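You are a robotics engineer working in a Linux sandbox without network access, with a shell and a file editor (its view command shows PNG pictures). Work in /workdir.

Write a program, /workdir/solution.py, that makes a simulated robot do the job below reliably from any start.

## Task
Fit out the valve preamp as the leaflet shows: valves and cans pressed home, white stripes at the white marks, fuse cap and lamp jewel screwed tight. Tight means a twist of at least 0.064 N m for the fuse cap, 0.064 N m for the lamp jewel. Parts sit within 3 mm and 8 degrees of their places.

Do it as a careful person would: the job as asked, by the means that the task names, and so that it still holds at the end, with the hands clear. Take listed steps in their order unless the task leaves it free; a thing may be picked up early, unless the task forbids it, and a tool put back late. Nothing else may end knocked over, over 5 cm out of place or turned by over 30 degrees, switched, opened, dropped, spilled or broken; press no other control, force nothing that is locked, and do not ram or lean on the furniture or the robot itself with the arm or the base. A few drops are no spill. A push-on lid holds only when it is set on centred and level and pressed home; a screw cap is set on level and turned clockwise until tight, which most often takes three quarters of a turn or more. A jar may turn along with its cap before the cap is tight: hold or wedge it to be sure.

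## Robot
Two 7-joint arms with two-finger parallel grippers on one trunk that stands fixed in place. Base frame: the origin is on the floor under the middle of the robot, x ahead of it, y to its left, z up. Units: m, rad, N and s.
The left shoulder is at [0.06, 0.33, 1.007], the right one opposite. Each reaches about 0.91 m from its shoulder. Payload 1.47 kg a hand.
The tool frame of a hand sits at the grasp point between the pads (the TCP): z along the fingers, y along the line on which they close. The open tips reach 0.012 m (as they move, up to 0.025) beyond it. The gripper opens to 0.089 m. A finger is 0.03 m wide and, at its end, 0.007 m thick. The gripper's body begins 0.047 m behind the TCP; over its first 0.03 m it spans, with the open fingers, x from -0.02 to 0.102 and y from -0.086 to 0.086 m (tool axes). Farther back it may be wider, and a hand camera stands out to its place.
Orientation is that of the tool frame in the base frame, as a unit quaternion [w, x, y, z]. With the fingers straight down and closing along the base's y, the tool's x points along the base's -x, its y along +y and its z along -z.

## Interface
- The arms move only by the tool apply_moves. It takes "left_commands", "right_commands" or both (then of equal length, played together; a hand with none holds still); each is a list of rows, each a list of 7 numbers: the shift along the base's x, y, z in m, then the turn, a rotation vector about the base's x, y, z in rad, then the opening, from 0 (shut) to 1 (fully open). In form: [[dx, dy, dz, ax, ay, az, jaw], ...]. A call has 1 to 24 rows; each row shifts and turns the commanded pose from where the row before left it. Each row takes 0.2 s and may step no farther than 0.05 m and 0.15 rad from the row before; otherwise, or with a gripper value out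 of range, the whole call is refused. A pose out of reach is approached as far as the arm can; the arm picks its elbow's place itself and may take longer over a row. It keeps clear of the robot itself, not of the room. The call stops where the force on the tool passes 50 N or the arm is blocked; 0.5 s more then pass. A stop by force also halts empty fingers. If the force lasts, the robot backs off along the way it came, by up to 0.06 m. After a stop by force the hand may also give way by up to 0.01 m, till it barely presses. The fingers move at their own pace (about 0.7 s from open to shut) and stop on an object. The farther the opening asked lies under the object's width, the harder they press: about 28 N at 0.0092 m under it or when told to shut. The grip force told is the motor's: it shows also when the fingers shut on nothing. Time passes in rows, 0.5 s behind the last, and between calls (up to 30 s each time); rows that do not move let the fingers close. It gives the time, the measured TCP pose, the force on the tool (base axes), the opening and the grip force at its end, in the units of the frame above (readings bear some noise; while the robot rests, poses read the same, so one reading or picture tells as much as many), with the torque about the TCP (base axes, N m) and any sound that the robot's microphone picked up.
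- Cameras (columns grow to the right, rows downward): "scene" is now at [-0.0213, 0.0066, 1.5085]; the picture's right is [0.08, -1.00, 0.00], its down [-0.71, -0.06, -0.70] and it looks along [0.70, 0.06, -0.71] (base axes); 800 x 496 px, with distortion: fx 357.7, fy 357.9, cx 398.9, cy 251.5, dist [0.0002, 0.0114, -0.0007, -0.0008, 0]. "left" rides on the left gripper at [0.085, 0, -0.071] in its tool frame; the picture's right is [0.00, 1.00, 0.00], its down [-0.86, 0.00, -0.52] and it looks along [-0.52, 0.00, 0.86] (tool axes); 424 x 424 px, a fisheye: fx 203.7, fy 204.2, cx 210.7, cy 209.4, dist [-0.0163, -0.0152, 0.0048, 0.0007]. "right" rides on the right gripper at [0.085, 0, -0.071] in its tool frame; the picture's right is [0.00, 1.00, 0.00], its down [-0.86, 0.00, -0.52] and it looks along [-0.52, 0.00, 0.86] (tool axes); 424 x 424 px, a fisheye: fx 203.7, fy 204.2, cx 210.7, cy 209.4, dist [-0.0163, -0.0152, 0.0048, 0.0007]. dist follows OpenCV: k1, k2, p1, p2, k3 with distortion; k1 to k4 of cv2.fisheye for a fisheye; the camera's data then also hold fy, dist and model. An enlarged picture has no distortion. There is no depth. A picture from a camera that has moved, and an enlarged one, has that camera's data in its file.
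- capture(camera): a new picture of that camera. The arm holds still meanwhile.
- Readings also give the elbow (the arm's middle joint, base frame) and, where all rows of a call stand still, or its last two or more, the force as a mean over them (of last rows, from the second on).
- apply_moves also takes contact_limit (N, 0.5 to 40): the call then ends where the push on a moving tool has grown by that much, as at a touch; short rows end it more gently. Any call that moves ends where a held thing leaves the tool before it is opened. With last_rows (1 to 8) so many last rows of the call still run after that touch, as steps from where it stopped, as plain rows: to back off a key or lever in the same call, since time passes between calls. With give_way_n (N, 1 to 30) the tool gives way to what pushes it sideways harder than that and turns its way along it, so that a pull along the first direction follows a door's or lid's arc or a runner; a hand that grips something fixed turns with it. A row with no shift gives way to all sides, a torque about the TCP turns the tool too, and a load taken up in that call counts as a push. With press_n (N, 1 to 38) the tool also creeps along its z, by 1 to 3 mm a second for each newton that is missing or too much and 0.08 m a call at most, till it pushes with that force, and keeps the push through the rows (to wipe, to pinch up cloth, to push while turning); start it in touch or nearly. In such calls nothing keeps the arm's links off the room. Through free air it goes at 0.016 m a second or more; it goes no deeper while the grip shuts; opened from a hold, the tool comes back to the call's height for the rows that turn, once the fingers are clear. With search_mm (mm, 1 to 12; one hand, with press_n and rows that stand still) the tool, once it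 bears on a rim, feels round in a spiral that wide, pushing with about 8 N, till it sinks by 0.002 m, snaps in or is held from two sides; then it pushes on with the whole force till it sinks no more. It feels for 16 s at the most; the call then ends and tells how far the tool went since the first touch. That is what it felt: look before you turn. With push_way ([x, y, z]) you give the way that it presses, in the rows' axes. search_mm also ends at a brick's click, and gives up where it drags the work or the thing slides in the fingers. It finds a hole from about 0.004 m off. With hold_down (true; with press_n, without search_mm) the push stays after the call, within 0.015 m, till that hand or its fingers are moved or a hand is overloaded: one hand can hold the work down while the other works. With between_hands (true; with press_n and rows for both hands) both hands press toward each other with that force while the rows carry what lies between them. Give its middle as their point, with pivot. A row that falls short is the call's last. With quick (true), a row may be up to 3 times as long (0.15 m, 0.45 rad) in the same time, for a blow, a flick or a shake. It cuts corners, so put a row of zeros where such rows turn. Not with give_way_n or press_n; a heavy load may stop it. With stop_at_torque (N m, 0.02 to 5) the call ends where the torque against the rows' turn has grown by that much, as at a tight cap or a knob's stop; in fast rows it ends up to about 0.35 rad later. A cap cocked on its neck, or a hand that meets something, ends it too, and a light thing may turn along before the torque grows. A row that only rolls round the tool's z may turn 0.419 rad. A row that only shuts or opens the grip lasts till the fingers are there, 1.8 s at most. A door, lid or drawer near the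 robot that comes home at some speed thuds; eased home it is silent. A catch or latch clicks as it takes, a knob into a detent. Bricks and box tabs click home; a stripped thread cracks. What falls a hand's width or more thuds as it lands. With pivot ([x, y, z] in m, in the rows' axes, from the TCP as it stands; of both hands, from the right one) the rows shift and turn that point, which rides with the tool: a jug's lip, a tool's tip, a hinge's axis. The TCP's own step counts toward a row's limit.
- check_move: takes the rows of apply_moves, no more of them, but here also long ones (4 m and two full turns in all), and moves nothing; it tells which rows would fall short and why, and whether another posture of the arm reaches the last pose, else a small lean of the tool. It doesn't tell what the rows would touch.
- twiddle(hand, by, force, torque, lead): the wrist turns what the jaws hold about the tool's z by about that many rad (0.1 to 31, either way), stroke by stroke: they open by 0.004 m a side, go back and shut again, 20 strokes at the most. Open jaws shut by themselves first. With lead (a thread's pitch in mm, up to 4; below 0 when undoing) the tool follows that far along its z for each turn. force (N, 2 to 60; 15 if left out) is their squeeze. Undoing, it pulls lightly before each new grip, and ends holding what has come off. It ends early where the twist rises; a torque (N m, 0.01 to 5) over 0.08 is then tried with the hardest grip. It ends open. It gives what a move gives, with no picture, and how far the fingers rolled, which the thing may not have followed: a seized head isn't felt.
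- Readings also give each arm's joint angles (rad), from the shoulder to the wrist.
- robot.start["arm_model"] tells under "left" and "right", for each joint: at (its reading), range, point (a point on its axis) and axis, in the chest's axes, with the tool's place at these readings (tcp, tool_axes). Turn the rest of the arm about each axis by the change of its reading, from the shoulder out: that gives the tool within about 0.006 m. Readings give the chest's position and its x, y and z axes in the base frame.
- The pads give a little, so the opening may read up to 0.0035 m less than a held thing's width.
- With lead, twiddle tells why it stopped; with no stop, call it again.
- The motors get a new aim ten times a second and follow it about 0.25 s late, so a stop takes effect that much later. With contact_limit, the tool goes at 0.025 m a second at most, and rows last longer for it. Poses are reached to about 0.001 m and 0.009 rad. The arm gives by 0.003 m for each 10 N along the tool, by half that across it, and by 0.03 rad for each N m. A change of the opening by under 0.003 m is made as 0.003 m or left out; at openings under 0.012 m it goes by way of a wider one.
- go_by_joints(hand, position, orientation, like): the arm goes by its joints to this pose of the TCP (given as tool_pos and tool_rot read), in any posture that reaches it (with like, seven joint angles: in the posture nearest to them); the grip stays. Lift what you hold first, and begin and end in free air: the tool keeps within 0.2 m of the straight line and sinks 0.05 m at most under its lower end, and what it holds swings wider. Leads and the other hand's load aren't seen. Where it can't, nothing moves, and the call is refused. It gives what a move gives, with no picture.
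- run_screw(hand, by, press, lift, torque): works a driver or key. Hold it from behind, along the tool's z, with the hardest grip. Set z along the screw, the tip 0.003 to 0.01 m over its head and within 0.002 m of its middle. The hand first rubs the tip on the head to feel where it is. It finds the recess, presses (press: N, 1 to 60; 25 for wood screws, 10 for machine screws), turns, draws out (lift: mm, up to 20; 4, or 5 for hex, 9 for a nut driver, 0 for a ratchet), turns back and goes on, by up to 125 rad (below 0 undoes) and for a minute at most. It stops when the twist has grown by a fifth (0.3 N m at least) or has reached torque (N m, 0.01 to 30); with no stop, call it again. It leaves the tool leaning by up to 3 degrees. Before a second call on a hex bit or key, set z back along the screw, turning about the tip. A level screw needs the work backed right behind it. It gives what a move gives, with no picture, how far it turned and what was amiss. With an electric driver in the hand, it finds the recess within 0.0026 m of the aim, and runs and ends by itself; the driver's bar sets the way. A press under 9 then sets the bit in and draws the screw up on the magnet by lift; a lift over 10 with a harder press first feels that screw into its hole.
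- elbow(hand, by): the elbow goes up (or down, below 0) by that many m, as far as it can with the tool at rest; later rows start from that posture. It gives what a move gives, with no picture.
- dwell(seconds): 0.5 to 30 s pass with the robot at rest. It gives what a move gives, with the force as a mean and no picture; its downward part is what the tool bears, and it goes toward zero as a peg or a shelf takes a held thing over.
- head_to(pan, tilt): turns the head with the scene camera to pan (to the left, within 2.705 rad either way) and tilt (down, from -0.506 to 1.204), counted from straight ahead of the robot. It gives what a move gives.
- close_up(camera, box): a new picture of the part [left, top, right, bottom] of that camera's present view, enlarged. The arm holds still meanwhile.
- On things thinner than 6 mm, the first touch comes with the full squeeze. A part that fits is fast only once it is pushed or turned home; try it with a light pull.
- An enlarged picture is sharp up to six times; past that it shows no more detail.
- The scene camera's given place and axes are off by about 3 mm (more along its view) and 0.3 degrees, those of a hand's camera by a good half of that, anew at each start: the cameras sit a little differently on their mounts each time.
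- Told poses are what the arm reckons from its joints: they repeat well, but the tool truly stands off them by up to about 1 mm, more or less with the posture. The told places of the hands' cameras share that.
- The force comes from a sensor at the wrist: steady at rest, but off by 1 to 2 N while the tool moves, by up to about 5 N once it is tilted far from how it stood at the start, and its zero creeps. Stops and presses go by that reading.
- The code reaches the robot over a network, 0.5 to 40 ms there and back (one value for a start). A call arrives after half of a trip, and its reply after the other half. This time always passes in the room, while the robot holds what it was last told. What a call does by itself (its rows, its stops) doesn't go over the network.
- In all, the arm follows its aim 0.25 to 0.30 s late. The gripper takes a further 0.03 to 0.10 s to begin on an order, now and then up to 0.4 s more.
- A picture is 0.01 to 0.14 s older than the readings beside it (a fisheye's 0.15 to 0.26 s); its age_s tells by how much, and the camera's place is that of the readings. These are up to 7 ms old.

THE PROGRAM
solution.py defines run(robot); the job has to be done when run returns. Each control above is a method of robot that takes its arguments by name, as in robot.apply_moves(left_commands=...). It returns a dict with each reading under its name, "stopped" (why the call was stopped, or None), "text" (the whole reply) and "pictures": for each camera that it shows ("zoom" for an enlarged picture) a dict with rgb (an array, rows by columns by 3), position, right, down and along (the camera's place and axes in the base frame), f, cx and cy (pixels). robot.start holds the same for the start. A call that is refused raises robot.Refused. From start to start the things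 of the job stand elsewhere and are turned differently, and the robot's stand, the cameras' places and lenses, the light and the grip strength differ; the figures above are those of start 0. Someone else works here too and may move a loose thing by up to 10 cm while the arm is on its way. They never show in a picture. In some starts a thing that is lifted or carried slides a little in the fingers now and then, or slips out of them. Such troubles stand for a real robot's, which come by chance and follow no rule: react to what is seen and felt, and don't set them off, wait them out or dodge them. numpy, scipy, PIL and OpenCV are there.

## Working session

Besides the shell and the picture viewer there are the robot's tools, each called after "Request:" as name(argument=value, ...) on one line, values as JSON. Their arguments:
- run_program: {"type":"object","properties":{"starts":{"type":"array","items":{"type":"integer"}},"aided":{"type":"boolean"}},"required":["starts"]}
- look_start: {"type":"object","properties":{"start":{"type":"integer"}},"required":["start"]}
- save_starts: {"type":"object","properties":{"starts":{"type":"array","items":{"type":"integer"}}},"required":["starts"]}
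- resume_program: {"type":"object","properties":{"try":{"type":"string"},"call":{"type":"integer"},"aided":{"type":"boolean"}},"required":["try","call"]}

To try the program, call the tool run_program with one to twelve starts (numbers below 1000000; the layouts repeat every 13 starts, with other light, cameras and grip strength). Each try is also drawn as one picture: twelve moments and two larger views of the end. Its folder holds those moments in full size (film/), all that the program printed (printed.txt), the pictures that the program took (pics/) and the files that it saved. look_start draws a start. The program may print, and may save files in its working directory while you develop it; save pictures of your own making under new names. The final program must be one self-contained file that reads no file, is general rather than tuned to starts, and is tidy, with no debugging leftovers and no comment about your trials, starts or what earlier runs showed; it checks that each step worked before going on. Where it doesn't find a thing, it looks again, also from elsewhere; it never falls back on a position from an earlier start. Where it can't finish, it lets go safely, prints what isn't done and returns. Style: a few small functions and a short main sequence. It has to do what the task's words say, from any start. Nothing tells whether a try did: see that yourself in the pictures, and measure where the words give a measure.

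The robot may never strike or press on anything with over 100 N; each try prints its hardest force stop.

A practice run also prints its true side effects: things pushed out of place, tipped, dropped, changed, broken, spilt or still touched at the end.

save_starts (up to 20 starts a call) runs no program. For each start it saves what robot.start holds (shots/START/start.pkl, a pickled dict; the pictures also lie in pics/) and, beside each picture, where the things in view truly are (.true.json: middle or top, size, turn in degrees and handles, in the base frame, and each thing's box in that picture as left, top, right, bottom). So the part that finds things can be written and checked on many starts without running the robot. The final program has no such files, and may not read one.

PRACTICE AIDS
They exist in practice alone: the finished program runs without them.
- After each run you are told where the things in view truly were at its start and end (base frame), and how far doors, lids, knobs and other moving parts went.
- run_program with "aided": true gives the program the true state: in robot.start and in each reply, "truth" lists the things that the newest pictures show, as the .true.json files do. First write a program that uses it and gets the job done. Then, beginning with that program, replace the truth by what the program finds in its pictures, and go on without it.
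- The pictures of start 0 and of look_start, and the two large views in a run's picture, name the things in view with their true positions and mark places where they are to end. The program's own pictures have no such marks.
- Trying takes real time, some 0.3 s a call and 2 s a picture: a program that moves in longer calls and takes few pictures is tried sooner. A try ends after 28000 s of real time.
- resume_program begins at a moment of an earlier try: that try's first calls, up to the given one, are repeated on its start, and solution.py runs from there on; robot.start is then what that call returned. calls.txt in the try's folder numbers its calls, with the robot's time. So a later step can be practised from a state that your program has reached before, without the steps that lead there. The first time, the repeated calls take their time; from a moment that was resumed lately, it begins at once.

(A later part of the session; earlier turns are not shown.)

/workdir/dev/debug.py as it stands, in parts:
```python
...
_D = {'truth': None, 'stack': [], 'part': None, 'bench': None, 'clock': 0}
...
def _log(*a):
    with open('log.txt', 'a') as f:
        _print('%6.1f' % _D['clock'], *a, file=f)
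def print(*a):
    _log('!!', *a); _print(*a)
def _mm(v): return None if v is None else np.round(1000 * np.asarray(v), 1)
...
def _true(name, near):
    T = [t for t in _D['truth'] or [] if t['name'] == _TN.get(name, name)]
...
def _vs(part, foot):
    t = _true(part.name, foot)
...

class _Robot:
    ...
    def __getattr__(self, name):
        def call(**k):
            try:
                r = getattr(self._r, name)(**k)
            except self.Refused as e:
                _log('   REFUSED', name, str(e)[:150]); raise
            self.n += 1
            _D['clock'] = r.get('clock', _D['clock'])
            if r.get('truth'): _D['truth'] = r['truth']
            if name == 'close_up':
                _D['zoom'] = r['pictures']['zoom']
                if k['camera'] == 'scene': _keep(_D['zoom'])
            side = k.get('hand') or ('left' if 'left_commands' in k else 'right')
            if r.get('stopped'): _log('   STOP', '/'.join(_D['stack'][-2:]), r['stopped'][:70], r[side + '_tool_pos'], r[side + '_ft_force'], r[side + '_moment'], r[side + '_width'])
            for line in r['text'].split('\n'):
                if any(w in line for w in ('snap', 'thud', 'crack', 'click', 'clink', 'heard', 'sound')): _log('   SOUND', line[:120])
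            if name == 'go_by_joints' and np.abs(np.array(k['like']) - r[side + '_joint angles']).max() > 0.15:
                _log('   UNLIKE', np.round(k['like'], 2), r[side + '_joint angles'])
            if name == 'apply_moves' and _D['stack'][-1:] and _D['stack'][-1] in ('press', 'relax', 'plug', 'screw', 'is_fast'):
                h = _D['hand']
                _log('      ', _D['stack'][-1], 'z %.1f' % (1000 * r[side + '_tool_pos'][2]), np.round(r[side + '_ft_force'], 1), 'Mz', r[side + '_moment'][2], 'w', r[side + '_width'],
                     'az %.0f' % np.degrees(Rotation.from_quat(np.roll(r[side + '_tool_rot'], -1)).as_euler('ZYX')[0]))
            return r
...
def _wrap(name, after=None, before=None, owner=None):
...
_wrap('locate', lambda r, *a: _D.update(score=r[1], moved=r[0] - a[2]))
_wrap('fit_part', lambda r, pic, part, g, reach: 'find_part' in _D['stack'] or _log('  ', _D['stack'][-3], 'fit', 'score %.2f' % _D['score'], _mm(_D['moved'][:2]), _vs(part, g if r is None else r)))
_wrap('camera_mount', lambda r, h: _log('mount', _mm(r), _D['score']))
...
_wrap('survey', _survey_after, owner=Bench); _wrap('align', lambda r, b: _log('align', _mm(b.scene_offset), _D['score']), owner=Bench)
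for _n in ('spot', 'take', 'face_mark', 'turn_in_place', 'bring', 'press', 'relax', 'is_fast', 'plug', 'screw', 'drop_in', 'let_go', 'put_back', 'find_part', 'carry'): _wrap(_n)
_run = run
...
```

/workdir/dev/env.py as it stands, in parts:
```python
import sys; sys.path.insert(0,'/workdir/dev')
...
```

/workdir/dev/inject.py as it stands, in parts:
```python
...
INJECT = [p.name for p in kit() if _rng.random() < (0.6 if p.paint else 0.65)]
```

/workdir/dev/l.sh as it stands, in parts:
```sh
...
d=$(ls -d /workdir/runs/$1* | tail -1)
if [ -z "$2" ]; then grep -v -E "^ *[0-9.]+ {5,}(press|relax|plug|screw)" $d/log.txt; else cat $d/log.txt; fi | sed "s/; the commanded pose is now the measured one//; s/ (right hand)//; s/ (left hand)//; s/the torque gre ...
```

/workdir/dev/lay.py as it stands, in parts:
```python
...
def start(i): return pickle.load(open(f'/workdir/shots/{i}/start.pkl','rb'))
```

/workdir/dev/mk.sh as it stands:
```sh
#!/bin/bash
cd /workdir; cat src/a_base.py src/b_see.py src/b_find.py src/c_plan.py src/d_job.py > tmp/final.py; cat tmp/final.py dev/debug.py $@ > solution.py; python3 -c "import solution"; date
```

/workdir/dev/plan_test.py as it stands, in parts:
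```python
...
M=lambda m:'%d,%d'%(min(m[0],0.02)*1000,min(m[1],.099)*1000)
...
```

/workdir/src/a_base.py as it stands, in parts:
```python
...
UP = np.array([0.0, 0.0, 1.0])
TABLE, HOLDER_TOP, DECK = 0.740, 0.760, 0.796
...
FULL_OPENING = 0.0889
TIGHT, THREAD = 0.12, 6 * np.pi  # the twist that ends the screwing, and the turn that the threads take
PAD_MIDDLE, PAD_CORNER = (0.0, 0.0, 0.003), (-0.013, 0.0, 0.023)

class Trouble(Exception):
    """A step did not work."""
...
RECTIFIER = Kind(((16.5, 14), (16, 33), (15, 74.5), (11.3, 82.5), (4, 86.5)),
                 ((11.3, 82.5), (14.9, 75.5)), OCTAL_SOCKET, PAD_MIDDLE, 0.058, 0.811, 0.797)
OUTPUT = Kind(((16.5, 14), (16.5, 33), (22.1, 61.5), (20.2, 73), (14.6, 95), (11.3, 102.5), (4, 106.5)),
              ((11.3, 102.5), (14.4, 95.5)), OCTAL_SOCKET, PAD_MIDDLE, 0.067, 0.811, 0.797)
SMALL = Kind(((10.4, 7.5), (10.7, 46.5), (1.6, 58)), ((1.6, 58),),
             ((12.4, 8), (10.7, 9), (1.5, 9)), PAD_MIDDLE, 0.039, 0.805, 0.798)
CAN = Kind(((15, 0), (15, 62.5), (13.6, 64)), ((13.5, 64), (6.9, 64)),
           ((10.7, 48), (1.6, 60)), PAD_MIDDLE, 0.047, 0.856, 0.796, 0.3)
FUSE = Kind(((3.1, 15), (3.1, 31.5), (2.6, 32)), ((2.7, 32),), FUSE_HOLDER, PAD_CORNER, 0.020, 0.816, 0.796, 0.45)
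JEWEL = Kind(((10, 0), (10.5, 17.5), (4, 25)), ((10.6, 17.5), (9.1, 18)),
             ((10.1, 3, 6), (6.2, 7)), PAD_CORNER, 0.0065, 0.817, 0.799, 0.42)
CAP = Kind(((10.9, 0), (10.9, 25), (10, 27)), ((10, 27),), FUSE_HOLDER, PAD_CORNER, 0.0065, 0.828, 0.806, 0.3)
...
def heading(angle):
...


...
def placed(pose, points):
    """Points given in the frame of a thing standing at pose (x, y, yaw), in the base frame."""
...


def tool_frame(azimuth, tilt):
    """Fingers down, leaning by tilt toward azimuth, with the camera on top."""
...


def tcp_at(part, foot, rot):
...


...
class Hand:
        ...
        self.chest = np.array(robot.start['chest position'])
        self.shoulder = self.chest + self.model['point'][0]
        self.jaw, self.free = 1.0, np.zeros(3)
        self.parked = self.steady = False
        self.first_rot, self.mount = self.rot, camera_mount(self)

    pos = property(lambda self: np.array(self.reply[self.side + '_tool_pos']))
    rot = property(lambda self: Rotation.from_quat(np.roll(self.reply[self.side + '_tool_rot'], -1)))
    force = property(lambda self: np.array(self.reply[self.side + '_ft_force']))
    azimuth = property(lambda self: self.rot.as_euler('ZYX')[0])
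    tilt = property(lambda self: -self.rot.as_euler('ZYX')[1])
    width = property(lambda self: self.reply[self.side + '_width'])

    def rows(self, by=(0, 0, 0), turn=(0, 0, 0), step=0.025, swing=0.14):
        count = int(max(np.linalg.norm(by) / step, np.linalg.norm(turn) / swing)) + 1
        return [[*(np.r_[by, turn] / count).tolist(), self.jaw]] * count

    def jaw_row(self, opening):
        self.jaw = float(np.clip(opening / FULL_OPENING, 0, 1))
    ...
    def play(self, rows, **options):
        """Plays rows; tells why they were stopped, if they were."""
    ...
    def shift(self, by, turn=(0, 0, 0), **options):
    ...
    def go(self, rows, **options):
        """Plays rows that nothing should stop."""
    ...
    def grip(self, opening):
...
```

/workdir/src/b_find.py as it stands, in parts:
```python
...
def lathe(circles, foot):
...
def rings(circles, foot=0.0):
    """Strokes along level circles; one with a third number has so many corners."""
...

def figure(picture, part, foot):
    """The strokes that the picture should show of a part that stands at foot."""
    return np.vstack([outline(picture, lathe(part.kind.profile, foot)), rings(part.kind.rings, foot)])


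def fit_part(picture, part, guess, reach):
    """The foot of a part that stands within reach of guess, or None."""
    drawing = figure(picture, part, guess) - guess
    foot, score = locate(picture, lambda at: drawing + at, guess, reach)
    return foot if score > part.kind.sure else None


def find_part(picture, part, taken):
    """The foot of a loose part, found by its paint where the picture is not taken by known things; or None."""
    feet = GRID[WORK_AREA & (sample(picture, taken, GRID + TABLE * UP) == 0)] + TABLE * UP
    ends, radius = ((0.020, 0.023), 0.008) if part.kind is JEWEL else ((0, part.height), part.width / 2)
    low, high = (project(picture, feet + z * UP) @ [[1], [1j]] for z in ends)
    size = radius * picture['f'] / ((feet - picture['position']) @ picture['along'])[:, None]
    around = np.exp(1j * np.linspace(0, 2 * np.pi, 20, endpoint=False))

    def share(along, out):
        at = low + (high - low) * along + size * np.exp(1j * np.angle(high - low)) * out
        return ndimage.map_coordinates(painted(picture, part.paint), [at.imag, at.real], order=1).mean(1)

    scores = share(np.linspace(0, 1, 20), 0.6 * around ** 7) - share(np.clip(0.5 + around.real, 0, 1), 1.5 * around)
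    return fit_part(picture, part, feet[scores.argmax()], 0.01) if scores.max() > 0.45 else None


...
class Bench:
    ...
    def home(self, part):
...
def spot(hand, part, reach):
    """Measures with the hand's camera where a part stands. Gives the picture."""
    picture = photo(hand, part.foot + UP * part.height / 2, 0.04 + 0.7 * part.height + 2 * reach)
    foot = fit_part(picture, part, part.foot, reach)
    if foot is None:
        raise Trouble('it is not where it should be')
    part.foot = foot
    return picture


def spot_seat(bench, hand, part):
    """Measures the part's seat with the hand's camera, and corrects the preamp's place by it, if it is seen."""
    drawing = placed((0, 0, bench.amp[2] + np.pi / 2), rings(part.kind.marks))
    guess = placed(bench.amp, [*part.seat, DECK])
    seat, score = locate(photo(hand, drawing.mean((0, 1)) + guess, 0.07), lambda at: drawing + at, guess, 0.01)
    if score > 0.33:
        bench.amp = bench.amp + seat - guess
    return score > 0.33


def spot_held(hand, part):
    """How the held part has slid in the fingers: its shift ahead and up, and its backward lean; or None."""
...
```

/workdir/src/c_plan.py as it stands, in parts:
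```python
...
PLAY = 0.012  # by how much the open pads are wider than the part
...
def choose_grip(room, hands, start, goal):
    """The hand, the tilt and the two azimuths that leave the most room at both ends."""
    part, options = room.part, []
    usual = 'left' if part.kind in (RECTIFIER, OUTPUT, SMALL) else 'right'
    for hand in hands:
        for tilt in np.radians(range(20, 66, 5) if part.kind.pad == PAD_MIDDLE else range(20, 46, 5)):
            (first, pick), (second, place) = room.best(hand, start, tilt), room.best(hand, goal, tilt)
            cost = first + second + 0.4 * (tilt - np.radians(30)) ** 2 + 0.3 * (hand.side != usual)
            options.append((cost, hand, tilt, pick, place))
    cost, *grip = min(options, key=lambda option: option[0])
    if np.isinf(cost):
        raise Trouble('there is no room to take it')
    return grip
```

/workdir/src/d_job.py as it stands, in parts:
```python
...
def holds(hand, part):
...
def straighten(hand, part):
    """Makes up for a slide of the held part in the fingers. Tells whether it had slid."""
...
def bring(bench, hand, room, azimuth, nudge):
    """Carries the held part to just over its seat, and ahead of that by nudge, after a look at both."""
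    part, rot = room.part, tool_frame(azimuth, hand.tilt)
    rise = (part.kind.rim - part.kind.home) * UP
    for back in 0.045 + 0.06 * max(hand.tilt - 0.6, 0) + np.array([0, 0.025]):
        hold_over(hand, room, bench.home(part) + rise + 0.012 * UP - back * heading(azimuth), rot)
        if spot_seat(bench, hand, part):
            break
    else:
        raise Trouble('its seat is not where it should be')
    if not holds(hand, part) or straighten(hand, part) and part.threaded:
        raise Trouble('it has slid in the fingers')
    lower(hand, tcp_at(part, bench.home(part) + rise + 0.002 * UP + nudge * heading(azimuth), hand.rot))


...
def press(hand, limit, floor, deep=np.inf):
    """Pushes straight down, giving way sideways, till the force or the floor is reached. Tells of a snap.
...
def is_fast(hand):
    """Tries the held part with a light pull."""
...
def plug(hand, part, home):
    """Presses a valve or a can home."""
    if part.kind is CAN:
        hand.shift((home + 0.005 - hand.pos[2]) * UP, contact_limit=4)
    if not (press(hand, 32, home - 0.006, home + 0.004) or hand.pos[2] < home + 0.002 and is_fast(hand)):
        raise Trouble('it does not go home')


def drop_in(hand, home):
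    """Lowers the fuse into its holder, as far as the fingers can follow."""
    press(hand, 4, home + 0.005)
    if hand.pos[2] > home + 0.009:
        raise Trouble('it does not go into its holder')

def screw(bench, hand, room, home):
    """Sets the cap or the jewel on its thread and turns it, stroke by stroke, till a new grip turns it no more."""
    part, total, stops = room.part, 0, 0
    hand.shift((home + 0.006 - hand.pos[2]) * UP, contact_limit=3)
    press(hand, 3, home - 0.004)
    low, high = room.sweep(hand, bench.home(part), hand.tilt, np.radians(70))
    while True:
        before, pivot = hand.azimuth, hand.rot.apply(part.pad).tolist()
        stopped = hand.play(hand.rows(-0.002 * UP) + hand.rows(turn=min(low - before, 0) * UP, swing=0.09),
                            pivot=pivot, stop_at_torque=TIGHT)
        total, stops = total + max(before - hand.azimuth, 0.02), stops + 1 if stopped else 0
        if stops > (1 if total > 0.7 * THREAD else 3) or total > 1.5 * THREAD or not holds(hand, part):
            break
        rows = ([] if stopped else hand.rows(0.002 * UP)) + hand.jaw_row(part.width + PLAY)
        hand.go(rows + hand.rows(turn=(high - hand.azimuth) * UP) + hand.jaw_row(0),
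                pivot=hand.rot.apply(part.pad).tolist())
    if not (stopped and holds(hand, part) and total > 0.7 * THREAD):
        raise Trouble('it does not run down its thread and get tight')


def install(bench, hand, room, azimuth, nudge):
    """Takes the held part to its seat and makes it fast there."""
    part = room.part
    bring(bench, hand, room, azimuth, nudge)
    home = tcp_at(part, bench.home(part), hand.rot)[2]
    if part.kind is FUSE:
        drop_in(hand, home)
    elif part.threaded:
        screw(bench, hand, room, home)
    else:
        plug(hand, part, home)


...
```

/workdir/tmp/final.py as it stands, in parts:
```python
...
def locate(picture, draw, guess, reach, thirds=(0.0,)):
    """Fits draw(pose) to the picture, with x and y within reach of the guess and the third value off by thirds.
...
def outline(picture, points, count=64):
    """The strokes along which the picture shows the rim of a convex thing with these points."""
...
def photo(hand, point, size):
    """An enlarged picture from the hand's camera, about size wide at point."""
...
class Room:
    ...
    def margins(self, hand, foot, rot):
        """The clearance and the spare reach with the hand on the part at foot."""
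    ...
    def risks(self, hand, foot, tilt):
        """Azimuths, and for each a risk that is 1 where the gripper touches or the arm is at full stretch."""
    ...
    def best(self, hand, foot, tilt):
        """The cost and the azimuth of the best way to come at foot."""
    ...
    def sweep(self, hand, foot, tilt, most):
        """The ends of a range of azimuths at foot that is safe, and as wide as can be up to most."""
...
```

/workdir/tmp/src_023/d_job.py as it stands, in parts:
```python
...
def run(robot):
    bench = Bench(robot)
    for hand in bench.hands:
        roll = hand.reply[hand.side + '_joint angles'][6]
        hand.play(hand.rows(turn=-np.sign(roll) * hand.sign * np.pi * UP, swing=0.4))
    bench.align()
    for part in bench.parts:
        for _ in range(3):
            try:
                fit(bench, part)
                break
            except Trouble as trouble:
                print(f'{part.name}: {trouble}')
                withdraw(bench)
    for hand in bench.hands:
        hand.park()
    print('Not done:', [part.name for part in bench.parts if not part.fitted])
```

```bash
cd /workdir; cut -c1-110 runs/016_start1/printed.txt | head -60; echo; cut -c1-110 runs/015_start1/printed.txt | tail -24
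```

```text
free p [0.7751, -0.0238, 0.8334] F [0.3, 0.6, 0.3] M [-0.11, 0.03, 0.03] w 0.0325 ['stops so far: 4, the harde
   TRUE [([0.776, -0.024, 0.812], -49.0, 0, [0.799, 0.824])]
az 65.1 p [0.7757, -0.0234, 0.8334] F [3.6, 2.1, 2.5] M [-0.03, -0.1, 0.03] w 0.0205 ['stops so far: 4, the ha
   TRUE [([0.776, -0.024, 0.812], -49.0, 0, [0.799, 0.824])]
az 60.3 p [0.7755, -0.0235, 0.8333] F [2.6, 2.1, 2.2] M [-0.08, -0.12, 0.13] w 0.0201 ['stops so far: 4, the h
az 55.8 p [0.7756, -0.0234, 0.8332] F [1.7, 1.7, 3.2] M [-0.15, -0.08, 0.27] w 0.0205 ['stops so far: 4, the h
az 50.7 p [0.7757, -0.0233, 0.8331] F [3.9, 2.9, 2.1] M [-0.1, -0.18, 0.26] w 0.0208 ['stops so far: 4, the ha
   TRUE [([0.776, -0.024, 0.812], -49.0, 0, [0.799, 0.824])]
az 45.7 p [0.7762, -0.0229, 0.8334] F [3.5, 2.5, 2.3] M [-0.12, -0.17, 0.17] w 0.0208 ['stops so far: 4, the h
az 40.1 p [0.7771, -0.0225, 0.8329] F [6.6, 4.3, 1.0] M [0.02, -0.2, 0.13] w 0.0208 ['stops so far: 4, the har
az 35.0 p [0.7772, -0.0226, 0.8328] F [6.6, 4.4, 0.7] M [-0.04, -0.2, 0.03] w 0.0208 ['stops so far: 4, the ha
   TRUE [([0.776, -0.024, 0.812], -49.0, 0, [0.799, 0.824])]
az 30.3 p [0.7767, -0.0233, 0.8331] F [4.8, 2.9, 0.8] M [0.01, -0.13, 0.01] w 0.0205 ['stops so far: 4, the ha
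az 25.3 p [0.7759, -0.0235, 0.833] F [2.7, 2.3, 1.4] M [-0.06, -0.11, 0.06] w 0.0201 ['stops so far: 4, the ha
az 20.1 p [0.7754, -0.0238, 0.8329] F [0.3, 0.1, 3.0] M [0.01, -0.04, 0.24] w 0.0201 ['stops so far: 4, the ha
   TRUE [([0.776, -0.024, 0.812], -49.0, 0, [0.799, 0.824])]
free p [0.7752, -0.0244, 0.8341] F [0.2, 0.6, 0.0] M [-0.1, -0.01, 0.02] w 0.0325 ['stops so far: 4, the harde
   TRUE [([0.776, -0.024, 0.812], -49.0, 0, [0.799, 0.824])]
az 65.3 p [0.7757, -0.024, 0.8341] F [0.6, 0.6, 3.0] M [-0.07, -0.02, -0.03] w 0.0205 ['stops so far: 4, the h
   TRUE [([0.776, -0.024, 0.812], -49.0, 0, [0.799, 0.824])]
az 60.5 p [0.7757, -0.0241, 0.834] F [0.0, 0.8, 3.4] M [-0.09, -0.06, 0.07] w 0.0201 ['stops so far: 4, the ha
az 55.7 p [0.7757, -0.0239, 0.8338] F [0.8, 1.9, 2.9] M [-0.08, -0.07, 0.25] w 0.0205 ['stops so far: 4, the h
az 50.6 p [0.7758, -0.0235, 0.8338] F [0.5, 2.4, 3.1] M [-0.18, -0.14, 0.21] w 0.0208 ['stops so far: 4, the h
   TRUE [([0.776, -0.024, 0.812], -49.0, 0, [0.799, 0.824])]
az 45.7 p [0.7763, -0.0229, 0.8336] F [1.6, 2.2, 2.7] M [-0.11, -0.14, 0.19] w 0.0208 ['stops so far: 4, the h
az 40.5 p [0.7768, -0.0226, 0.8336] F [4.3, 3.9, 1.7] M [0.04, -0.14, 0.11] w 0.0208 ['stops so far: 4, the ha
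az 35.1 p [0.777, -0.0225, 0.8335] F [6.3, 4.9, 0.8] M [-0.12, -0.27, 0.0] w 0.0208 ['stops so far: 4, the har
   TRUE [([0.776, -0.024, 0.812], -49.0, 0, [0.799, 0.824])]
az 30.2 p [0.7765, -0.023, 0.8335] F [2.9, 3.3, 1.0] M [0.0, -0.1, 0.0] w 0.0205 ['stops so far: 4, the hardes
az 25.4 p [0.7763, -0.0237, 0.8337] F [2.6, 2.6, 1.7] M [-0.1, -0.17, 0.01] w 0.0201 ['stops so far: 4, the ha
az 20.7 p [0.7754, -0.0238, 0.8335] F [0.9, 2.9, 2.6] M [-0.12, -0.08, 0.13] w 0.0201 ['stops so far: 4, the h
   TRUE [([0.776, -0.024, 0.812], -49.0, 0, [0.799, 0.824])]
free p [0.7753, -0.0237, 0.8329] F [0.1, 0.4, 0.2] M [-0.08, 0.0, 0.02] w 0.0325 ['stops so far: 4, the hardes
   TRUE [([0.776, -0.024, 0.812], -49.0, 0, [0.799, 0.824])]
az 65.2 p [0.7757, -0.0233, 0.8329] F [0.8, 2.0, 3.4] M [-0.1, 0.04, 0.02] w 0.0205 ['stops so far: 4, the har
   TRUE [([0.776, -0.024, 0.812], -49.0, 0, [0.799, 0.824])]
az 60.3 p [0.7761, -0.023, 0.8326] F [3.7, 2.6, 2.4] M [-0.08, 0.0, 0.21] w 0.0201 ['stops so far: 4, the hard
az 55.5 p [0.7759, -0.0234, 0.8325] F [1.2, 2.8, 2.7] M [-0.17, -0.03, 0.2] w 0.0205 ['stops so far: 4, the ha
az 50.7 p [0.7758, -0.0235, 0.8324] F [1.9, 3.6, 2.5] M [-0.09, -0.09, 0.27] w 0.0208 ['stops so far: 4, the h
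   TRUE [([0.776, -0.024, 0.812], -49.0, 0, [0.799, 0.824])]
az 45.6 p [0.7762, -0.0231, 0.8324] F [2.2, 3.4, 2.6] M [-0.11, -0.1, 0.19] w 0.0208 ['stops so far: 4, the ha
az 40.2 p [0.7766, -0.0229, 0.8324] F [3.7, 4.0, 1.5] M [0.03, -0.05, 0.11] w 0.0208 ['stops so far: 4, the ha
az 35.0 p [0.7764, -0.0233, 0.8323] F [3.2, 3.7, 1.9] M [0.01, -0.1, 0.04] w 0.0208 ['stops so far: 4, the har
   TRUE [([0.776, -0.024, 0.812], -49.0, 0, [0.799, 0.824])]
az 29.7 p [0.7759, -0.0237, 0.8323] F [0.6, 3.4, 2.4] M [0.04, 0.04, -0.01] w 0.0205 ['stops so far: 4, the ha
az 25.3 p [0.7758, -0.0237, 0.8322] F [0.5, 3.1, 2.9] M [-0.04, 0.0, 0.07] w 0.0201 ['stops so far: 4, the har
az 20.5 p [0.7751, -0.0238, 0.8322] F [-0.7, 1.5, 3.2] M [-0.03, -0.04, 0.21] w 0.0201 ['stops so far: 4, the 
   TRUE [([0.776, -0.024, 0.812], -49.0, 0, [0.799, 0.824])]
   TRUE [([0.776, -0.024, 0.812], -49.0, 0, [0.799, 0.824])]

free p [0.7756, -0.0242, 0.834] F [0.5, 0.4, 0.1] M [-0.08, 0.04, 0.05] w 0.0319 ['stops so far: 4, the hardes
az 45.1 p [0.7753, -0.0239, 0.8339] F [-2.6, 0.2, 2.7] M [-0.14, 0.07, 0.01] w 0.0208 ['stops so far: 4, the h
az 20.4 p [0.7752, -0.0236, 0.8337] F [-3.0, 1.4, 2.3] M [-0.11, 0.06, -0.03] w 0.0208 ['stops so far: 4, the 
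   TRUE [([0.776, -0.024, 0.813], -172.0, 0, [0.8, 0.825])]
free p [0.7759, -0.024, 0.8344] F [0.4, 0.3, 0.0] M [-0.06, 0.02, 0.04] w 0.0319 ['stops so far: 4, the hardes
az 45.0 p [0.7756, -0.0238, 0.8343] F [-0.2, 0.8, 3.2] M [-0.1, 0.03, 0.01] w 0.0205 ['stops so far: 4, the ha
az 19.6 p [0.7756, -0.0237, 0.8342] F [-1.1, 1.3, 3.7] M [-0.08, 0.01, -0.01] w 0.0205 ['stops so far: 4, the 
   TRUE [([0.776, -0.024, 0.812], 134.0, 0, [0.8, 0.825])]
free p [0.7761, -0.0235, 0.8336] F [0.3, 0.6, 0.2] M [-0.1, 0.03, 0.03] w 0.0325 ['stops so far: 4, the hardes
az 45.3 p [0.7757, -0.0235, 0.8335] F [-0.3, 2.3, 3.3] M [-0.07, -0.02, -0.01] w 0.0205 ['stops so far: 4, the
az 20.0 p [0.7758, -0.0234, 0.8333] F [-0.8, 3.2, 3.1] M [-0.16, -0.06, -0.03] w 0.0205 ['stops so far: 4, the
   TRUE [([0.776, -0.024, 0.812], 86.0, 0, [0.8, 0.825])]
free p [0.776, -0.0242, 0.8331] F [0.3, 0.6, 0.1] M [-0.1, 0.02, 0.03] w 0.0325 ['stops so far: 4, the hardest
az 45.4 p [0.7755, -0.0239, 0.833] F [-2.7, 0.9, 3.9] M [-0.1, 0.06, 0.02] w 0.0208 ['stops so far: 4, the har
az 20.5 p [0.7755, -0.0238, 0.8329] F [0.6, 2.6, 3.0] M [-0.07, -0.03, -0.02] w 0.0208 ['stops so far: 4, the 
   TRUE [([0.776, -0.024, 0.812], 36.0, 0, [0.8, 0.825])]
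free p [0.7763, -0.0228, 0.8339] F [0.4, 0.7, 0.1] M [-0.12, 0.03, 0.03] w 0.0319 ['stops so far: 4, the harde
az 45.5 p [0.7764, -0.0227, 0.834] F [-1.1, 0.6, 3.2] M [-0.1, 0.06, 0.0] w 0.0201 ['stops so far: 4, the hard
az 20.0 p [0.7767, -0.0231, 0.8339] F [-0.9, 1.0, 3.3] M [-0.16, -0.02, -0.02] w 0.0201 ['stops so far: 4, the
   TRUE [([0.776, -0.024, 0.812], -16.0, 0, [0.799, 0.824])]
free p [0.7747, -0.0241, 0.8345] F [0.2, 0.7, 0.2] M [-0.12, 0.02, 0.02] w 0.0319 ['stops so far: 4, the harde
az 45.1 p [0.775, -0.0244, 0.8345] F [0.6, -0.8, 3.2] M [-0.08, 0.04, 0.1] w 0.0208 ['stops so far: 4, the har
az 20.1 p [0.7751, -0.0237, 0.8342] F [-0.5, -1.0, 3.6] M [-0.12, -0.04, 0.25] w 0.0201 ['stops so far: 4, the
   TRUE [([0.776, -0.024, 0.812], -49.0, 0, [0.799, 0.824])]
```

```bash
cd /workdir; cat dev/plan_test.py; cat dev/lay.py | head -40; ls shots
```

```text
import time
exec(open('/workdir/dev/env.py').read()); exec(open('/workdir/src/c_plan.py').read())
class Rb:
    def __init__(s,i): s.start=start(i)
    def close_up(s,camera,box): return {'pictures':{'zoom':s.start['pictures']['scene']}}
M=lambda m:'%d,%d'%(min(m[0],0.02)*1000,min(m[1],.099)*1000)
for i in map(int,sys.argv[1:] or range(13)):
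    L=layout(i); b=Bench(Rb(i)); hands=b.hands
    g=lambda n:[t for t in L if t['name']==n]
    P=lambda t:np.array([*t['centre'][:2],np.radians(t['yaw'])])
    b.amp=P(g('valve preamp')[0])
    if g('valve holder'): b.holder=P(g('valve holder')[0])
    else:
        o=g('output valve')[0]; a=np.radians(o['yaw']-55); b.holder=np.array([*(np.array(o['centre'])-placed([0,0,a],np.array([-0.036,0.062,0])))[:2],a])
    b.others=np.zeros(GRID.shape[:2])
    for x,top in((0.57,.82),(0.643,.82),(0.727,.845)): b.others[(abs(GRID[...,0]-x)<.019)&(abs(GRID[...,1]+.282)<.019)]=top+.004
    loose=g('shield can')[:3]+g('lamp jewel')+g('fuse cap')
    for p,t in zip([p for p in b.parts if p.slot is None],loose): p.foot=np.array([*t['centre'][:2],TABLE])
    for p in b.parts:
        if p.slot: p.foot=placed(b.holder,p.slot)
    out=[];t0=time.time()
    for p in b.parts:
        room=Room(b,p); goal=b.home(p)
        try:
            h,t,a,c=choose_grip(room,hands,p.foot,goal)
            out.append('%s%d %d>%d %s %s'%(h.side[0],np.degrees(t)+.5,np.degrees(a),np.degrees(c),M(room.margins(h,p.foot,tool_frame(a,t))),M(room.margins(h,goal,tool_frame(c,t)))))
            if p.keyed: out[-1]+=' e%.3f'%h.elbow(tcp_at(p,p.foot,tool_frame(a,t)),tool_frame(a,t))[1]
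            if p.kind in (JEWEL,CAP): out[-1]+=' sw%s'%np.degrees(room.sweep(h,goal,t,np.radians(70))).astype(int)
        except Trouble as e: out.append('NONE')
        p.foot=goal; p.fitted=True
    print(i,' | '.join(out),'%.1f'%(time.time()-t0))
import json,pickle,numpy as np
def layout(i):
    seen={}
    for c in ('scene','left','right'):
        for t in json.load(open(f'/workdir/shots/{i}/pics/000_{c}.true.json'))['things']:
            seen[(t['name'],tuple(t.get('centre')))]=t
    return list(seen.values())
def start(i): return pickle.load(open(f'/workdir/shots/{i}/start.pkl','rb'))
0
1
10
11
12
13
14
15
16
17
18
19
2
20
21
22
23
24
25
26
27
28
29
3
30
31
32
4
5
6
7
8
9
```

```bash
cd /workdir; python3 - <<'E'
import re
s=open('dev/plan_test.py').read()
s=s.replace("            if p.kind in (JEWEL,CAP): out[-1]+=' sw%s'%np.degrees(room.sweep(h,goal,t,np.radians(70))).astype(int)\n","""            if p.kind in (JEWEL,CAP):
                print(i,p.name,'chosen',h.side,round(np.degrees(t)),np.degrees(room.sweep(h,goal,t,np.radians(70))).round())
                for hh in hands:
                  for tt in (25,30,35,40,45,50,55):
                    az,r=room.risks(hh,goal,np.radians(tt))
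                    if (r<.3).sum()>1 and (hh.side=='right' or i in (10,)):
                        k=np.where(r<.6)[0]
                        print('    ',hh.side[0],tt,'pick %.2f'%room.best(hh,p.foot,np.radians(tt))[0],' '.join('%d:%s'%(np.degrees(az[j]),M(room.margins(hh,goal,tool_frame(az[j],np.radians(tt))))) for j in k[::2]))
""").replace("    print(i,' | '.join(out),'%.1f'%(time.time()-t0))","")
open('dev/plan2.py','w').write(s)
E
python3 dev/plan2.py 10 9 2 | cut -c1-200
```

```text
10 lamp jewel chosen right 40 [12. 32.]
     r 30 pick 0.00 17:2,46 27:4,44 37:2,39 47:2,30
     r 35 pick 0.00 12:2,63 22:7,63 32:4,59 42:4,51 52:2,38 62:2,22
     r 40 pick 0.00 7:2,76 17:9,78 27:6,76 37:4,70 47:4,59 57:2,43
     r 45 pick 0.00 2:2,85 12:11,90 22:9,90 32:6,85 42:6,76 52:4,62 62:4,43
     r 50 pick 0.00 2:5,95 12:14,99 22:11,99 32:8,95 42:6,86 52:5,71 62:6,50
     r 55 pick 0.00 -2:4,99 7:13,99 17:14,99 27:11,99 37:8,99 47:6,87 57:6,68 67:2,43
10 fuse cap chosen right 35 [-12.  33.]
     r 25 pick 0.01 -21:2,15 -11:4,24 -1:8,30 8:10,33 18:7,33 28:4,30 38:4,24 48:2,15
     r 30 pick 0.00 -31:2,17 -21:2,31 -11:6,42 -1:8,49 8:10,53 18:8,53 28:6,49 38:4,42 48:2,31 58:4,17
     r 35 pick 0.00 -36:4,20 -26:4,38 -16:4,52 -6:8,63 3:10,69 13:10,71 23:8,69 33:6,63 43:4,52 53:4,38 63:4,20
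     r 40 pick 0.00 -41:4,18 -31:4,40 -21:4,59 -11:8,72 -1:11,81 8:13,86 18:10,86 28:8,81 38:6,72 48:4,59 58:4,40 68:4,18
     r 45 pick 0.00 -46:4,12 -36:6,39 -26:4,61 -16:8,78 -6:10,90 3:12,96 13:14,98 23:10,96 33:8,90 43:6,78 53:4,61 63:6,39 73:6,12
     r 50 pick 0.00 -46:4,17 -36:6,45 -26:6,69 -16:10,87 -6:12,99 3:14,99 13:15,99 23:12,99 33:10,99 43:8,87 53:6,69 63:6,45 73:6,17
     r 55 pick 0.00 -46:5,20 -36:8,51 -26:8,76 -16:10,95 -6:14,99 3:16,99 13:17,99 23:14,99 33:10,99 43:10,95 53:6,76 63:8,51 73:7,20
9 lamp jewel chosen right 40 [11. 31.]
     r 25 pick 0.00 20:4,54 30:2,53 40:2,48 50:2,40
     r 30 pick 0.00 15:4,73 25:5,73 35:2,69 45:2,62 55:2,51
     r 35 pick 0.00 10:4,89 20:8,91 30:4,89 40:4,83 50:4,72
     r 40 pick 0.00 5:4,99 15:10,99 25:8,99 35:4,99 45:4,92 55:4,78
     r 45 pick 0.00 0:2,99 10:11,99 20:10,99 30:7,99 40:6,99 50:6,97 60:2,80
     r 50 pick 0.00 -4:2,99 5:12,99 15:14,99 25:10,99 35:8,99 45:6,99 55:6,98
     r 55 pick 0.00 -9:2,99 0:11,99 10:17,99 20:14,99 30:9,99 40:6,99 50:8,99 60:4,95
9 fuse cap chosen right 30 [-19.  26.]
     r 25 pick 0.00 -43:2,16 -33:2,31 -23:4,44 -13:6,54 -3:8,62 6:10,67 16:8,68 26:4,67 36:2,62 46:2,54 56:2,44 66:2,31
     r 30 pick 0.00 -43:2,25 -33:2,43 -23:4,59 -13:6,71 -3:8,80 6:12,86 16:8,88 26:6,86 36:2,80 46:2,71 56:2,59 66:4,43
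     r 35 pick 0.00 -53:4,9 -43:2,33 -33:4,54 -23:6,72 -13:8,87 -3:10,97 6:12,99 16:10,99 26:6,99 36:4,97 46:2,87 56:4,72 66:4,54 76:2,33
     r 40 pick 0.00 -53:4,13 -43:4,40 -33:4,64 -23:6,84 -13:10,99 -3:10,99 6:14,99 16:10,99 26:8,99 36:4,99 46:4,99 56:4,84 66:6,64 76:2,40
     r 45 pick 0.00 -53:6,16 -43:6,46 -33:6,73 -23:8,95 -13:10,99 -3:12,99 6:16,99 16:12,99 26:9,99 36:6,99 46:4,99 56:6,95 66:6,73 76:5,46
     r 50 pick 0.00 -48:6,35 -38:6,65 -28:8,92 -18:10,99 -8:13,99 1:16,99 11:16,99 21:12,99 31:9,99 41:6,99 51:6,99 61:6,92 71:8,65 81:4,35
     r 55 pick 0.00 -48:8,37 -38:8,70 -28:10,98 -18:12,99 -8:15,99 1:18,99 11:16,99 21:14,99 31:11,99 41:8,99 51:8,99 61:8,98 71:8,70 81:8,37
2 lamp jewel chosen right 45 [-13.  32.]
     r 25 pick 0.16 2:2,50 12:4,54 22:2,56 32:2,54
     r 30 pick 0.10 -2:2,64 7:6,71 17:2,75 27:2,75 37:2,71
     r 35 pick 0.08 -2:6,80 7:8,88 17:4,92 27:4,92 37:2,88
     r 40 pick 0.07 -7:5,88 2:8,99 12:6,99 22:5,99 32:4,99 42:4,99
     r 45 pick 0.05 -12:5,91 -2:12,99 7:9,99 17:6,99 27:6,99 37:4,99 47:2,99
     r 50 pick 0.04 -17:4,90 -7:12,99 2:12,99 12:10,99 22:8,99 32:8,99 42:6,99
     r 55 pick 0.03 -22:2,85 -12:11,99 -2:16,99 7:13,99 17:10,99 27:8,99 37:8,99 47:2,99
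2 fuse cap chosen right 30 [-27.   8.]
     r 25 pick 0.00 -51:2,16 -41:2,32 -31:4,48 -21:6,61 -11:8,71 -1:6,79 8:5,84 18:2,85 33:2,82 43:2,75 53:2,66
     r 30 pick 0.00 -51:2,21 -41:2,41 -31:4,60 -21:6,75 -11:10,88 -1:8,97 8:5,99 18:4,99 28:2,99 38:2,97 48:4,88 58:2,75
     r 35 pick 0.00 -56:4,13 -46:2,38 -36:4,60 -26:6,80 -16:8,97 -6:10,99 3:8,99 13:6,99 23:2,99 33:4,99 43:2,99 53:4,97
     r 40 pick 0.00 -56:4,15 -46:4,43 -36:6,69 -26:8,91 -16:10,99 -6:12,99 3:8,99 13:6,99 23:4,99 33:4,99 43:4,99 53:6,99 63:2,91
     r 45 pick 0.00 -56:4,17 -46:4,48 -36:8,76 -26:8,99 -16:12,99 -6:14,99 3:10,99 13:8,99 23:6,99 33:5,99 43:4,99 53:5,99 63:4,99
     r 50 pick 0.00 -56:6,17 -46:6,51 -36:8,82 -26:10,99 -16:13,99 -6:16,99 3:12,99 13:8,99 23:8,99 33:6,99 43:6,99 53:6,99 63:8,99
     r 55 pick 0.00 -56:6,17 -46:8,53 -36:10,86 -26:12,99 -16:15,99 -6:16,99 3:14,99 13:10,99 23:8,99 33:6,99 43:8,99 53:6,99 63:8,99 73:4,86
```

```bash
cd /workdir; cat > dev/tot.py <<'E'
import sys,glob,re
for d in sorted(glob.glob(f'/workdir/runs/{sys.argv[1]}*')):
    out=[];prev=None;tot=0;name=''
    for l in open(d+'/log.txt'):
        if ' == ' in l or 'END' in l:
            if tot: out.append(f'{name} {tot/360:.2f}')
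            name=l.split('== ')[-1].split(' call')[0]; prev=None; tot=0
        m=re.search(r' (screw|press|is_tight|stroke|regrip) z .* az (-?\d+)',l)
        if m:
            a=int(m[2])
            if prev is not None and a<prev: tot+=prev-a
            prev=a
    print(d[-11:],[o for o in out if 'jewel' in o or 'cap' in o])
E
python3 dev/tot.py 02
```

```text
/020_start4 []
/022_start6 ['lamp jewel 2.96', 'fuse cap 2.98']
023_start10 ['lamp jewel 2.92', 'fuse cap 2.98']
023_start11 ['lamp jewel 3.14', 'fuse cap 3.01']
023_start12 ['lamp jewel 3.20', 'fuse cap 2.98']
/023_start7 ['lamp jewel 3.07', 'fuse cap 2.99']
/023_start8 ['lamp jewel 2.96', 'fuse cap 2.98']
/023_start9 ['lamp jewel 3.08', 'fuse cap 3.03']
024_start22 []
024_start23 []
024_start24 []
024_start25 []
024_start26 ['lamp jewel 3.17', 'fuse cap 3.05']
024_start27 []
024_start28 []
024_start29 []
025_start35 ['lamp jewel 2.95', 'fuse cap 3.05']
025_start36 ['lamp jewel 3.12', 'fuse cap 3.00']
025_start37 ['lamp jewel 3.06', 'fuse cap 0.00', 'fuse cap 3.08']
025_start38 ['lamp jewel 3.14', 'fuse cap 3.02']
025_start39 ['lamp jewel 3.02', 'fuse cap 2.98']
025_start40 ['lamp jewel 3.10', 'fuse cap 3.03']
025_start41 ['lamp jewel 0.00', 'lamp jewel 3.13', 'fuse cap 3.08']
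025_start42 ['lamp jewel 3.08', 'fuse cap 3.01']
```

```bash
cd /workdir; cp -r src tmp/src_025; python3 - <<'E'
def sub(f,a,b):
    s=open(f).read(); assert s.count(a)==1,(f,a,s.count(a)); open(f,'w').write(s.replace(a,b))
A,F,C,D='src/a_base.py','src/b_find.py','src/c_plan.py','src/d_job.py'
sub(A,"""TIGHT, THREAD = 0.12, 6 * np.pi  # the twist that ends the screwing, and the turn that the threads take
""","""THREAD = 6 * np.pi  # the turn that the threads take
STIFF, TIGHT = 0.13, 0.08  # the twist that ends a stroke, and the twist that a tight part must have borne
""")
sub(A,"""    force = property(lambda self: np.array(self.reply[self.side + '_ft_force']))
""","""    force = property(lambda self: np.array(self.reply[self.side + '_ft_force']))
    twist = property(lambda self: self.reply[self.side + '_moment'][2])
""")
sub(A,"""           ((10.7, 48), (1.6, 60)), PAD_MIDDLE, 0.047, 0.856, 0.796, 0.3)""","""           (), PAD_MIDDLE, 0.047, 0.856, 0.796, 0.3)""")
sub(F,'''def figure(picture, part, foot):
    """The strokes that the picture should show of a part that stands at foot."""
    return np.vstack([outline(picture, lathe(part.kind.profile, foot)), rings(part.kind.rings, foot)])


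def fit_part(picture, part, guess, reach):
    """The foot of a part that stands within reach of guess, or None."""
    drawing = figure(picture, part, guess) - guess
    foot, score = locate(picture, lambda at: drawing + at, guess, reach)
    return foot if score > part.kind.sure else None
''','''def fit_part(picture, kind, guess, reach):
    """The foot of a part that stands within reach of guess, or None."""
    drawing = np.vstack([outline(picture, lathe(kind.profile, guess)) - guess, rings(kind.rings)])
    foot, score = locate(picture, lambda at: drawing + at, guess, reach)
    return foot if score > kind.sure else None


def fit_seat(picture, kind, guess, yaw):
    """The middle of an empty seat that lies near guess, or None."""
    drawing = placed((0, 0, yaw + np.pi / 2), rings(kind.marks))
    seat, score = locate(picture, lambda at: drawing + at, guess, 0.01)
    return seat if score > 0.33 else None
''')
sub(F,"fit_part(picture, part, feet[scores.argmax()], 0.01)","fit_part(picture, part.kind, feet[scores.argmax()], 0.01)")
sub(F,"fit_part(picture, part, part.foot, reach)","fit_part(picture, part.kind, part.foot, reach)")
sub(F,'''    drawing = placed((0, 0, bench.amp[2] + np.pi / 2), rings(part.kind.marks))
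    guess = placed(bench.amp, [*part.seat, DECK])
    seat, score = locate(photo(hand, drawing.mean((0, 1)) + guess, 0.07), lambda at: drawing + at, guess, 0.01)
    if score > 0.33:
        bench.amp = bench.amp + seat - guess
    return score > 0.33
''','''    if part.kind is CAN:
        guess = placed(bench.amp, [*part.seat, SMALL.home])
        seat = fit_part(photo(hand, guess + 0.04 * UP, 0.08), SMALL, guess, 0.01)
    else:
        guess = placed(bench.amp, [*part.seat, DECK])
        seat = fit_seat(photo(hand, guess + 0.012 * UP, 0.07), part.kind, guess, bench.amp[2])
    if seat is not None:
        bench.amp = bench.amp + seat - guess
    return seat is not None
''')
sub(C,'''    usual = 'left' if part.kind in (RECTIFIER, OUTPUT, SMALL) else 'right'
''','''    usual = 'left' if part.kind in (RECTIFIER, OUTPUT, SMALL) else 'right'
    liked, weight = (np.radians(45), 4) if part.threaded else (np.radians(30), 0.4)
''')
sub(C,"0.4 * (tilt - np.radians(30)) ** 2","weight * (tilt - liked) ** 2")
sub(D,'''    if not holds(hand, part) or straighten(hand, part) and part.threaded:
        raise Trouble('it has slid in the fingers')
''','''    for _ in range(3):
        if holds(hand, part) and not straighten(hand, part):
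            break
        if part.threaded or not holds(hand, part):
            raise Trouble('it has slid in the fingers')
''')
s=open(D).read()
a=s.index('def screw('); b=s.index('def install(')
s=s[:a]+'''def wind(hand, part, rows, **options):
    """Plays rows that turn the hand round the part's axis."""
    return hand.play(rows, pivot=hand.rot.apply(part.pad).tolist(), **options)


def regrip(hand, part, azimuth):
    wind(hand, part, hand.jaw_row(part.width + PLAY) + hand.rows(turn=(azimuth - hand.azimuth) * UP) + hand.jaw_row(0))


def is_tight(hand, part, low):
    """Twists on in small steps and opens. The drop of the reading tells what twist the part has borne."""
    idle = hand.twist
    for _ in range(int((hand.azimuth - low) / 0.045)):
        if wind(hand, part, hand.rows(turn=-0.045 * UP)) or hand.twist - idle > STIFF:
            break
    wound = hand.twist
    hand.grip(part.width + PLAY)
    return wound - hand.twist > TIGHT


def screw_down(hand, part, low, high):
    """Turns the part stroke by stroke. Gives the turn after which it was tight, or None if it never was."""
    total = 0
    while total < 1.3 * THREAD and holds(hand, part):
        before = hand.azimuth
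        rows = hand.rows(-0.002 * UP) + hand.rows(turn=min(low - before, 0) * UP, swing=0.09)
        stopped = wind(hand, part, rows, stop_at_torque=STIFF)
        total += max(before - hand.azimuth, 0.02)
        if stopped:
            regrip(hand, part, high)
            if is_tight(hand, part, low):
                return total
            total += high - hand.azimuth
        else:
            hand.shift(0.002 * UP)
        regrip(hand, part, high)
    return None


def screw(bench, hand, room, home):
    """Sets the cap or the jewel on its thread and screws it tight. One that jams is unscrewed again."""
    part = room.part
    hand.shift((home + 0.006 - hand.pos[2]) * UP, contact_limit=3)
    press(hand, 3, home - 0.004)
    low, high = room.sweep(hand, bench.home(part), hand.tilt, np.radians(70))
    total = screw_down(hand, part, low, high)
    if total is not None and total > 0.7 * THREAD:
        return
    for _ in range(int(1.3 * THREAD / (high - low))):
        regrip(hand, part, low)
        if not is_fast(hand):
            break
        wind(hand, part, hand.rows(turn=(high - low) * UP, swing=0.09))
    raise Trouble('it does not run down its thread and get tight')


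'''+s[b:]
open(D,'w').write(s)
G='dev/debug.py'
sub(G,"_wrap('fit_part', lambda r, pic, part, g, reach: 'find_part' in _D['stack'] or _log('  ', _D['stack'][-3], 'fit', 'score %.2f' % _D['score'], _mm(_D['moved'][:2]), _vs(part, g if r is None else r)))",
 "_wrap('fit_part', lambda r, pic, kind, g, reach: 'find_part' in _D['stack'] or 'spot_seat' in _D['stack'] or _log('  ', _D['stack'][-3], 'fit', 'score %.2f' % _D['score'], _mm(_D['moved'][:2]), _vs(_D['part'], g if r is None else r)))")
sub(G,"('press', 'relax', 'plug', 'screw', 'is_fast')","('press', 'relax', 'plug', 'screw', 'is_fast', 'screw_down', 'is_tight', 'regrip')")
sub(G,"'carry'): _wrap(_n)","'carry', 'regrip'): _wrap(_n)\n_wrap('is_tight', lambda r, *a: _log('  tight', r)); _wrap('screw_down', lambda r, *a: _log('  turns', r and round(r / 2 / np.pi, 2)))")
E
sed -i 's/(press|relax|plug|screw)/(press|relax|plug|screw|regrip|is_fast)/' dev/l.sh; sed -i 's/screw|press|is_tight/screw|screw_down|press|is_tight/' dev/tot.py
dev/mk.sh; python3 dev/plan_test.py | awk -F'|' '{print substr($1,1,3) $10 "|" $11}'
```

```text
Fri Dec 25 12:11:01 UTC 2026
0 l r45 26>3 15,99 12,99 sw[-1 48] | r45 -2>3 12,99 14,99 sw[-36  33] 5.0
1 l r45 18>8 20,99 14,97 sw[-1 53] | r45 -50>4 15,99 14,99 sw[-25  44] 4.4
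2 l r45 -28>-2 12,99 12,99 sw[-12  32] | r45 30>-1 20,99 12,99 sw[-41  23] 4.5
3 l r45 17>8 20,99 12,99 sw[-1 48] | r45 -7>4 12,99 14,99 sw[-30  34] 5.1
4 l r45 16>4 20,99 11,99 sw[-10  34] | r45 24>0 20,99 12,99 sw[-44  25] 4.6
5 l r45 -39>9 5,99 14,99 sw[ 0 54] | r45 20>9 20,99 14,99 sw[-30  39] 4.4
6 l r45 -11>13 12,99 12,99 sw[ 8 53] | r45 30>9 20,99 14,99 sw[-20  49] 4.4
7 l r45 -11>8 13,99 12,99 sw[ 3 53] | r45 13>3 14,99 14,99 sw[-26  43] 4.4
8 l r45 27>9 20,99 12,99 sw[ 0 49] | r45 17>0 19,99 14,99 sw[-39  30] 5.6
9 l r45 17>15 19,99 12,99 sw[ 5 55] | r45 23>6 20,99 16,99 sw[-28  41] 5.5
10  r45 18>17 20,99 11,90 sw[ 7 47] | r45 28>8 20,99 14,98 sw[-21  43] 5.2
11  r45 0>1 15,99 9,99 sw[-18  21] | r45 22>-7 18,99 12,99 sw[-42  27] 5.2
12  r45 5>8 5,99 14,99 sw[-1 48] | r45 24>4 20,99 14,99 sw[-25  44] 5.9
```

```bash
cd /workdir; cat > dev/x_screw.py <<'E'


# ======== experiment: only the screwed parts; a leaning part, a faked jam, and the state after tightening
_rng = np.random.default_rng()
_fit, _pick_up, _straighten, _screw_down, _screw, _seen = fit, pick_up, straighten, screw_down, screw, set()
def fit(bench, part):
    if part.threaded: _fit(bench, part)
def _mode(bench_or_hand): return int(abs(bench_or_hand.robot.start['right_tool_pos'][0]) * 1e4) % 2
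def pick_up(bench, room):
    hand, pick, place = _pick_up(bench, room)
    part = room.part
    if (part.name, 'lean') in _seen or (part.kind is JEWEL) != bool(_mode(bench)): return hand, pick, place
    _seen.add((part.name, 'lean'))
    rot = hand.rot
    hand.go(hand.rows(tcp_at(part, part.foot, rot) - hand.pos, step=0.005))
    lean = np.radians(_rng.uniform(4, 9) * _rng.choice([-1, 1]))
    pivot = rot.apply(part.pad).tolist()
    hand.go(hand.jaw_row(part.width + PLAY) + hand.rows(0.001 * UP, lean * heading(hand.azimuth + np.pi / 2)) + hand.rows() + hand.jaw_row(0), pivot=pivot)
    hand.go(hand.rows(0.018 * UP, step=0.011))
    hand.go(hand.rows(turn=-lean * heading(hand.azimuth + np.pi / 2)), pivot=pivot)
    _log('!! INJECT lean %.1f' % np.degrees(lean))
    return hand, pick, place
def straighten(hand, part):
    spot_held(hand, part); return False
def screw_down(hand, part, low, high):
    global THREAD
    if (part.name, 'lean') in _seen or (part.name, 'jam') in _seen: return _screw_down(hand, part, low, high)
    _seen.add((part.name, 'jam')); keep = THREAD; THREAD = 4.0
    _screw_down(hand, part, low, high); THREAD = keep
    _log('!! FAKE JAM'); return 5.0
def _yaw(hand, part, what):
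    hand.robot.capture(camera=hand.side); t = _true(part.name, hand.pos); _log('!!   ', what, t and (t['centre'], t['yaw'], t['tilt']), 'grip N', hand.reply[hand.side + '_finger_force'])
def screw(bench, hand, room, home):
    _screw(bench, hand, room, home)
    part = room.part; _yaw(hand, part, 'after tight')
    low, high = room.sweep(hand, bench.home(part), hand.tilt, np.radians(70))
    for sign, a in ((-1, high), (1, low)):
        regrip(hand, part, a); tw = [hand.twist]
        for _ in range(9):
            wind(hand, part, hand.rows(turn=sign * 0.045 * UP)); tw.append(hand.twist)
        _yaw(hand, part, 'twisted %d' % sign); hand.grip(part.width + PLAY); _log('!!    twists', np.round(np.array(tw) - hand.twist, 2))
E
dev/mk.sh dev/x_screw.py
```

```text
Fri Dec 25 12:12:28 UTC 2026
```

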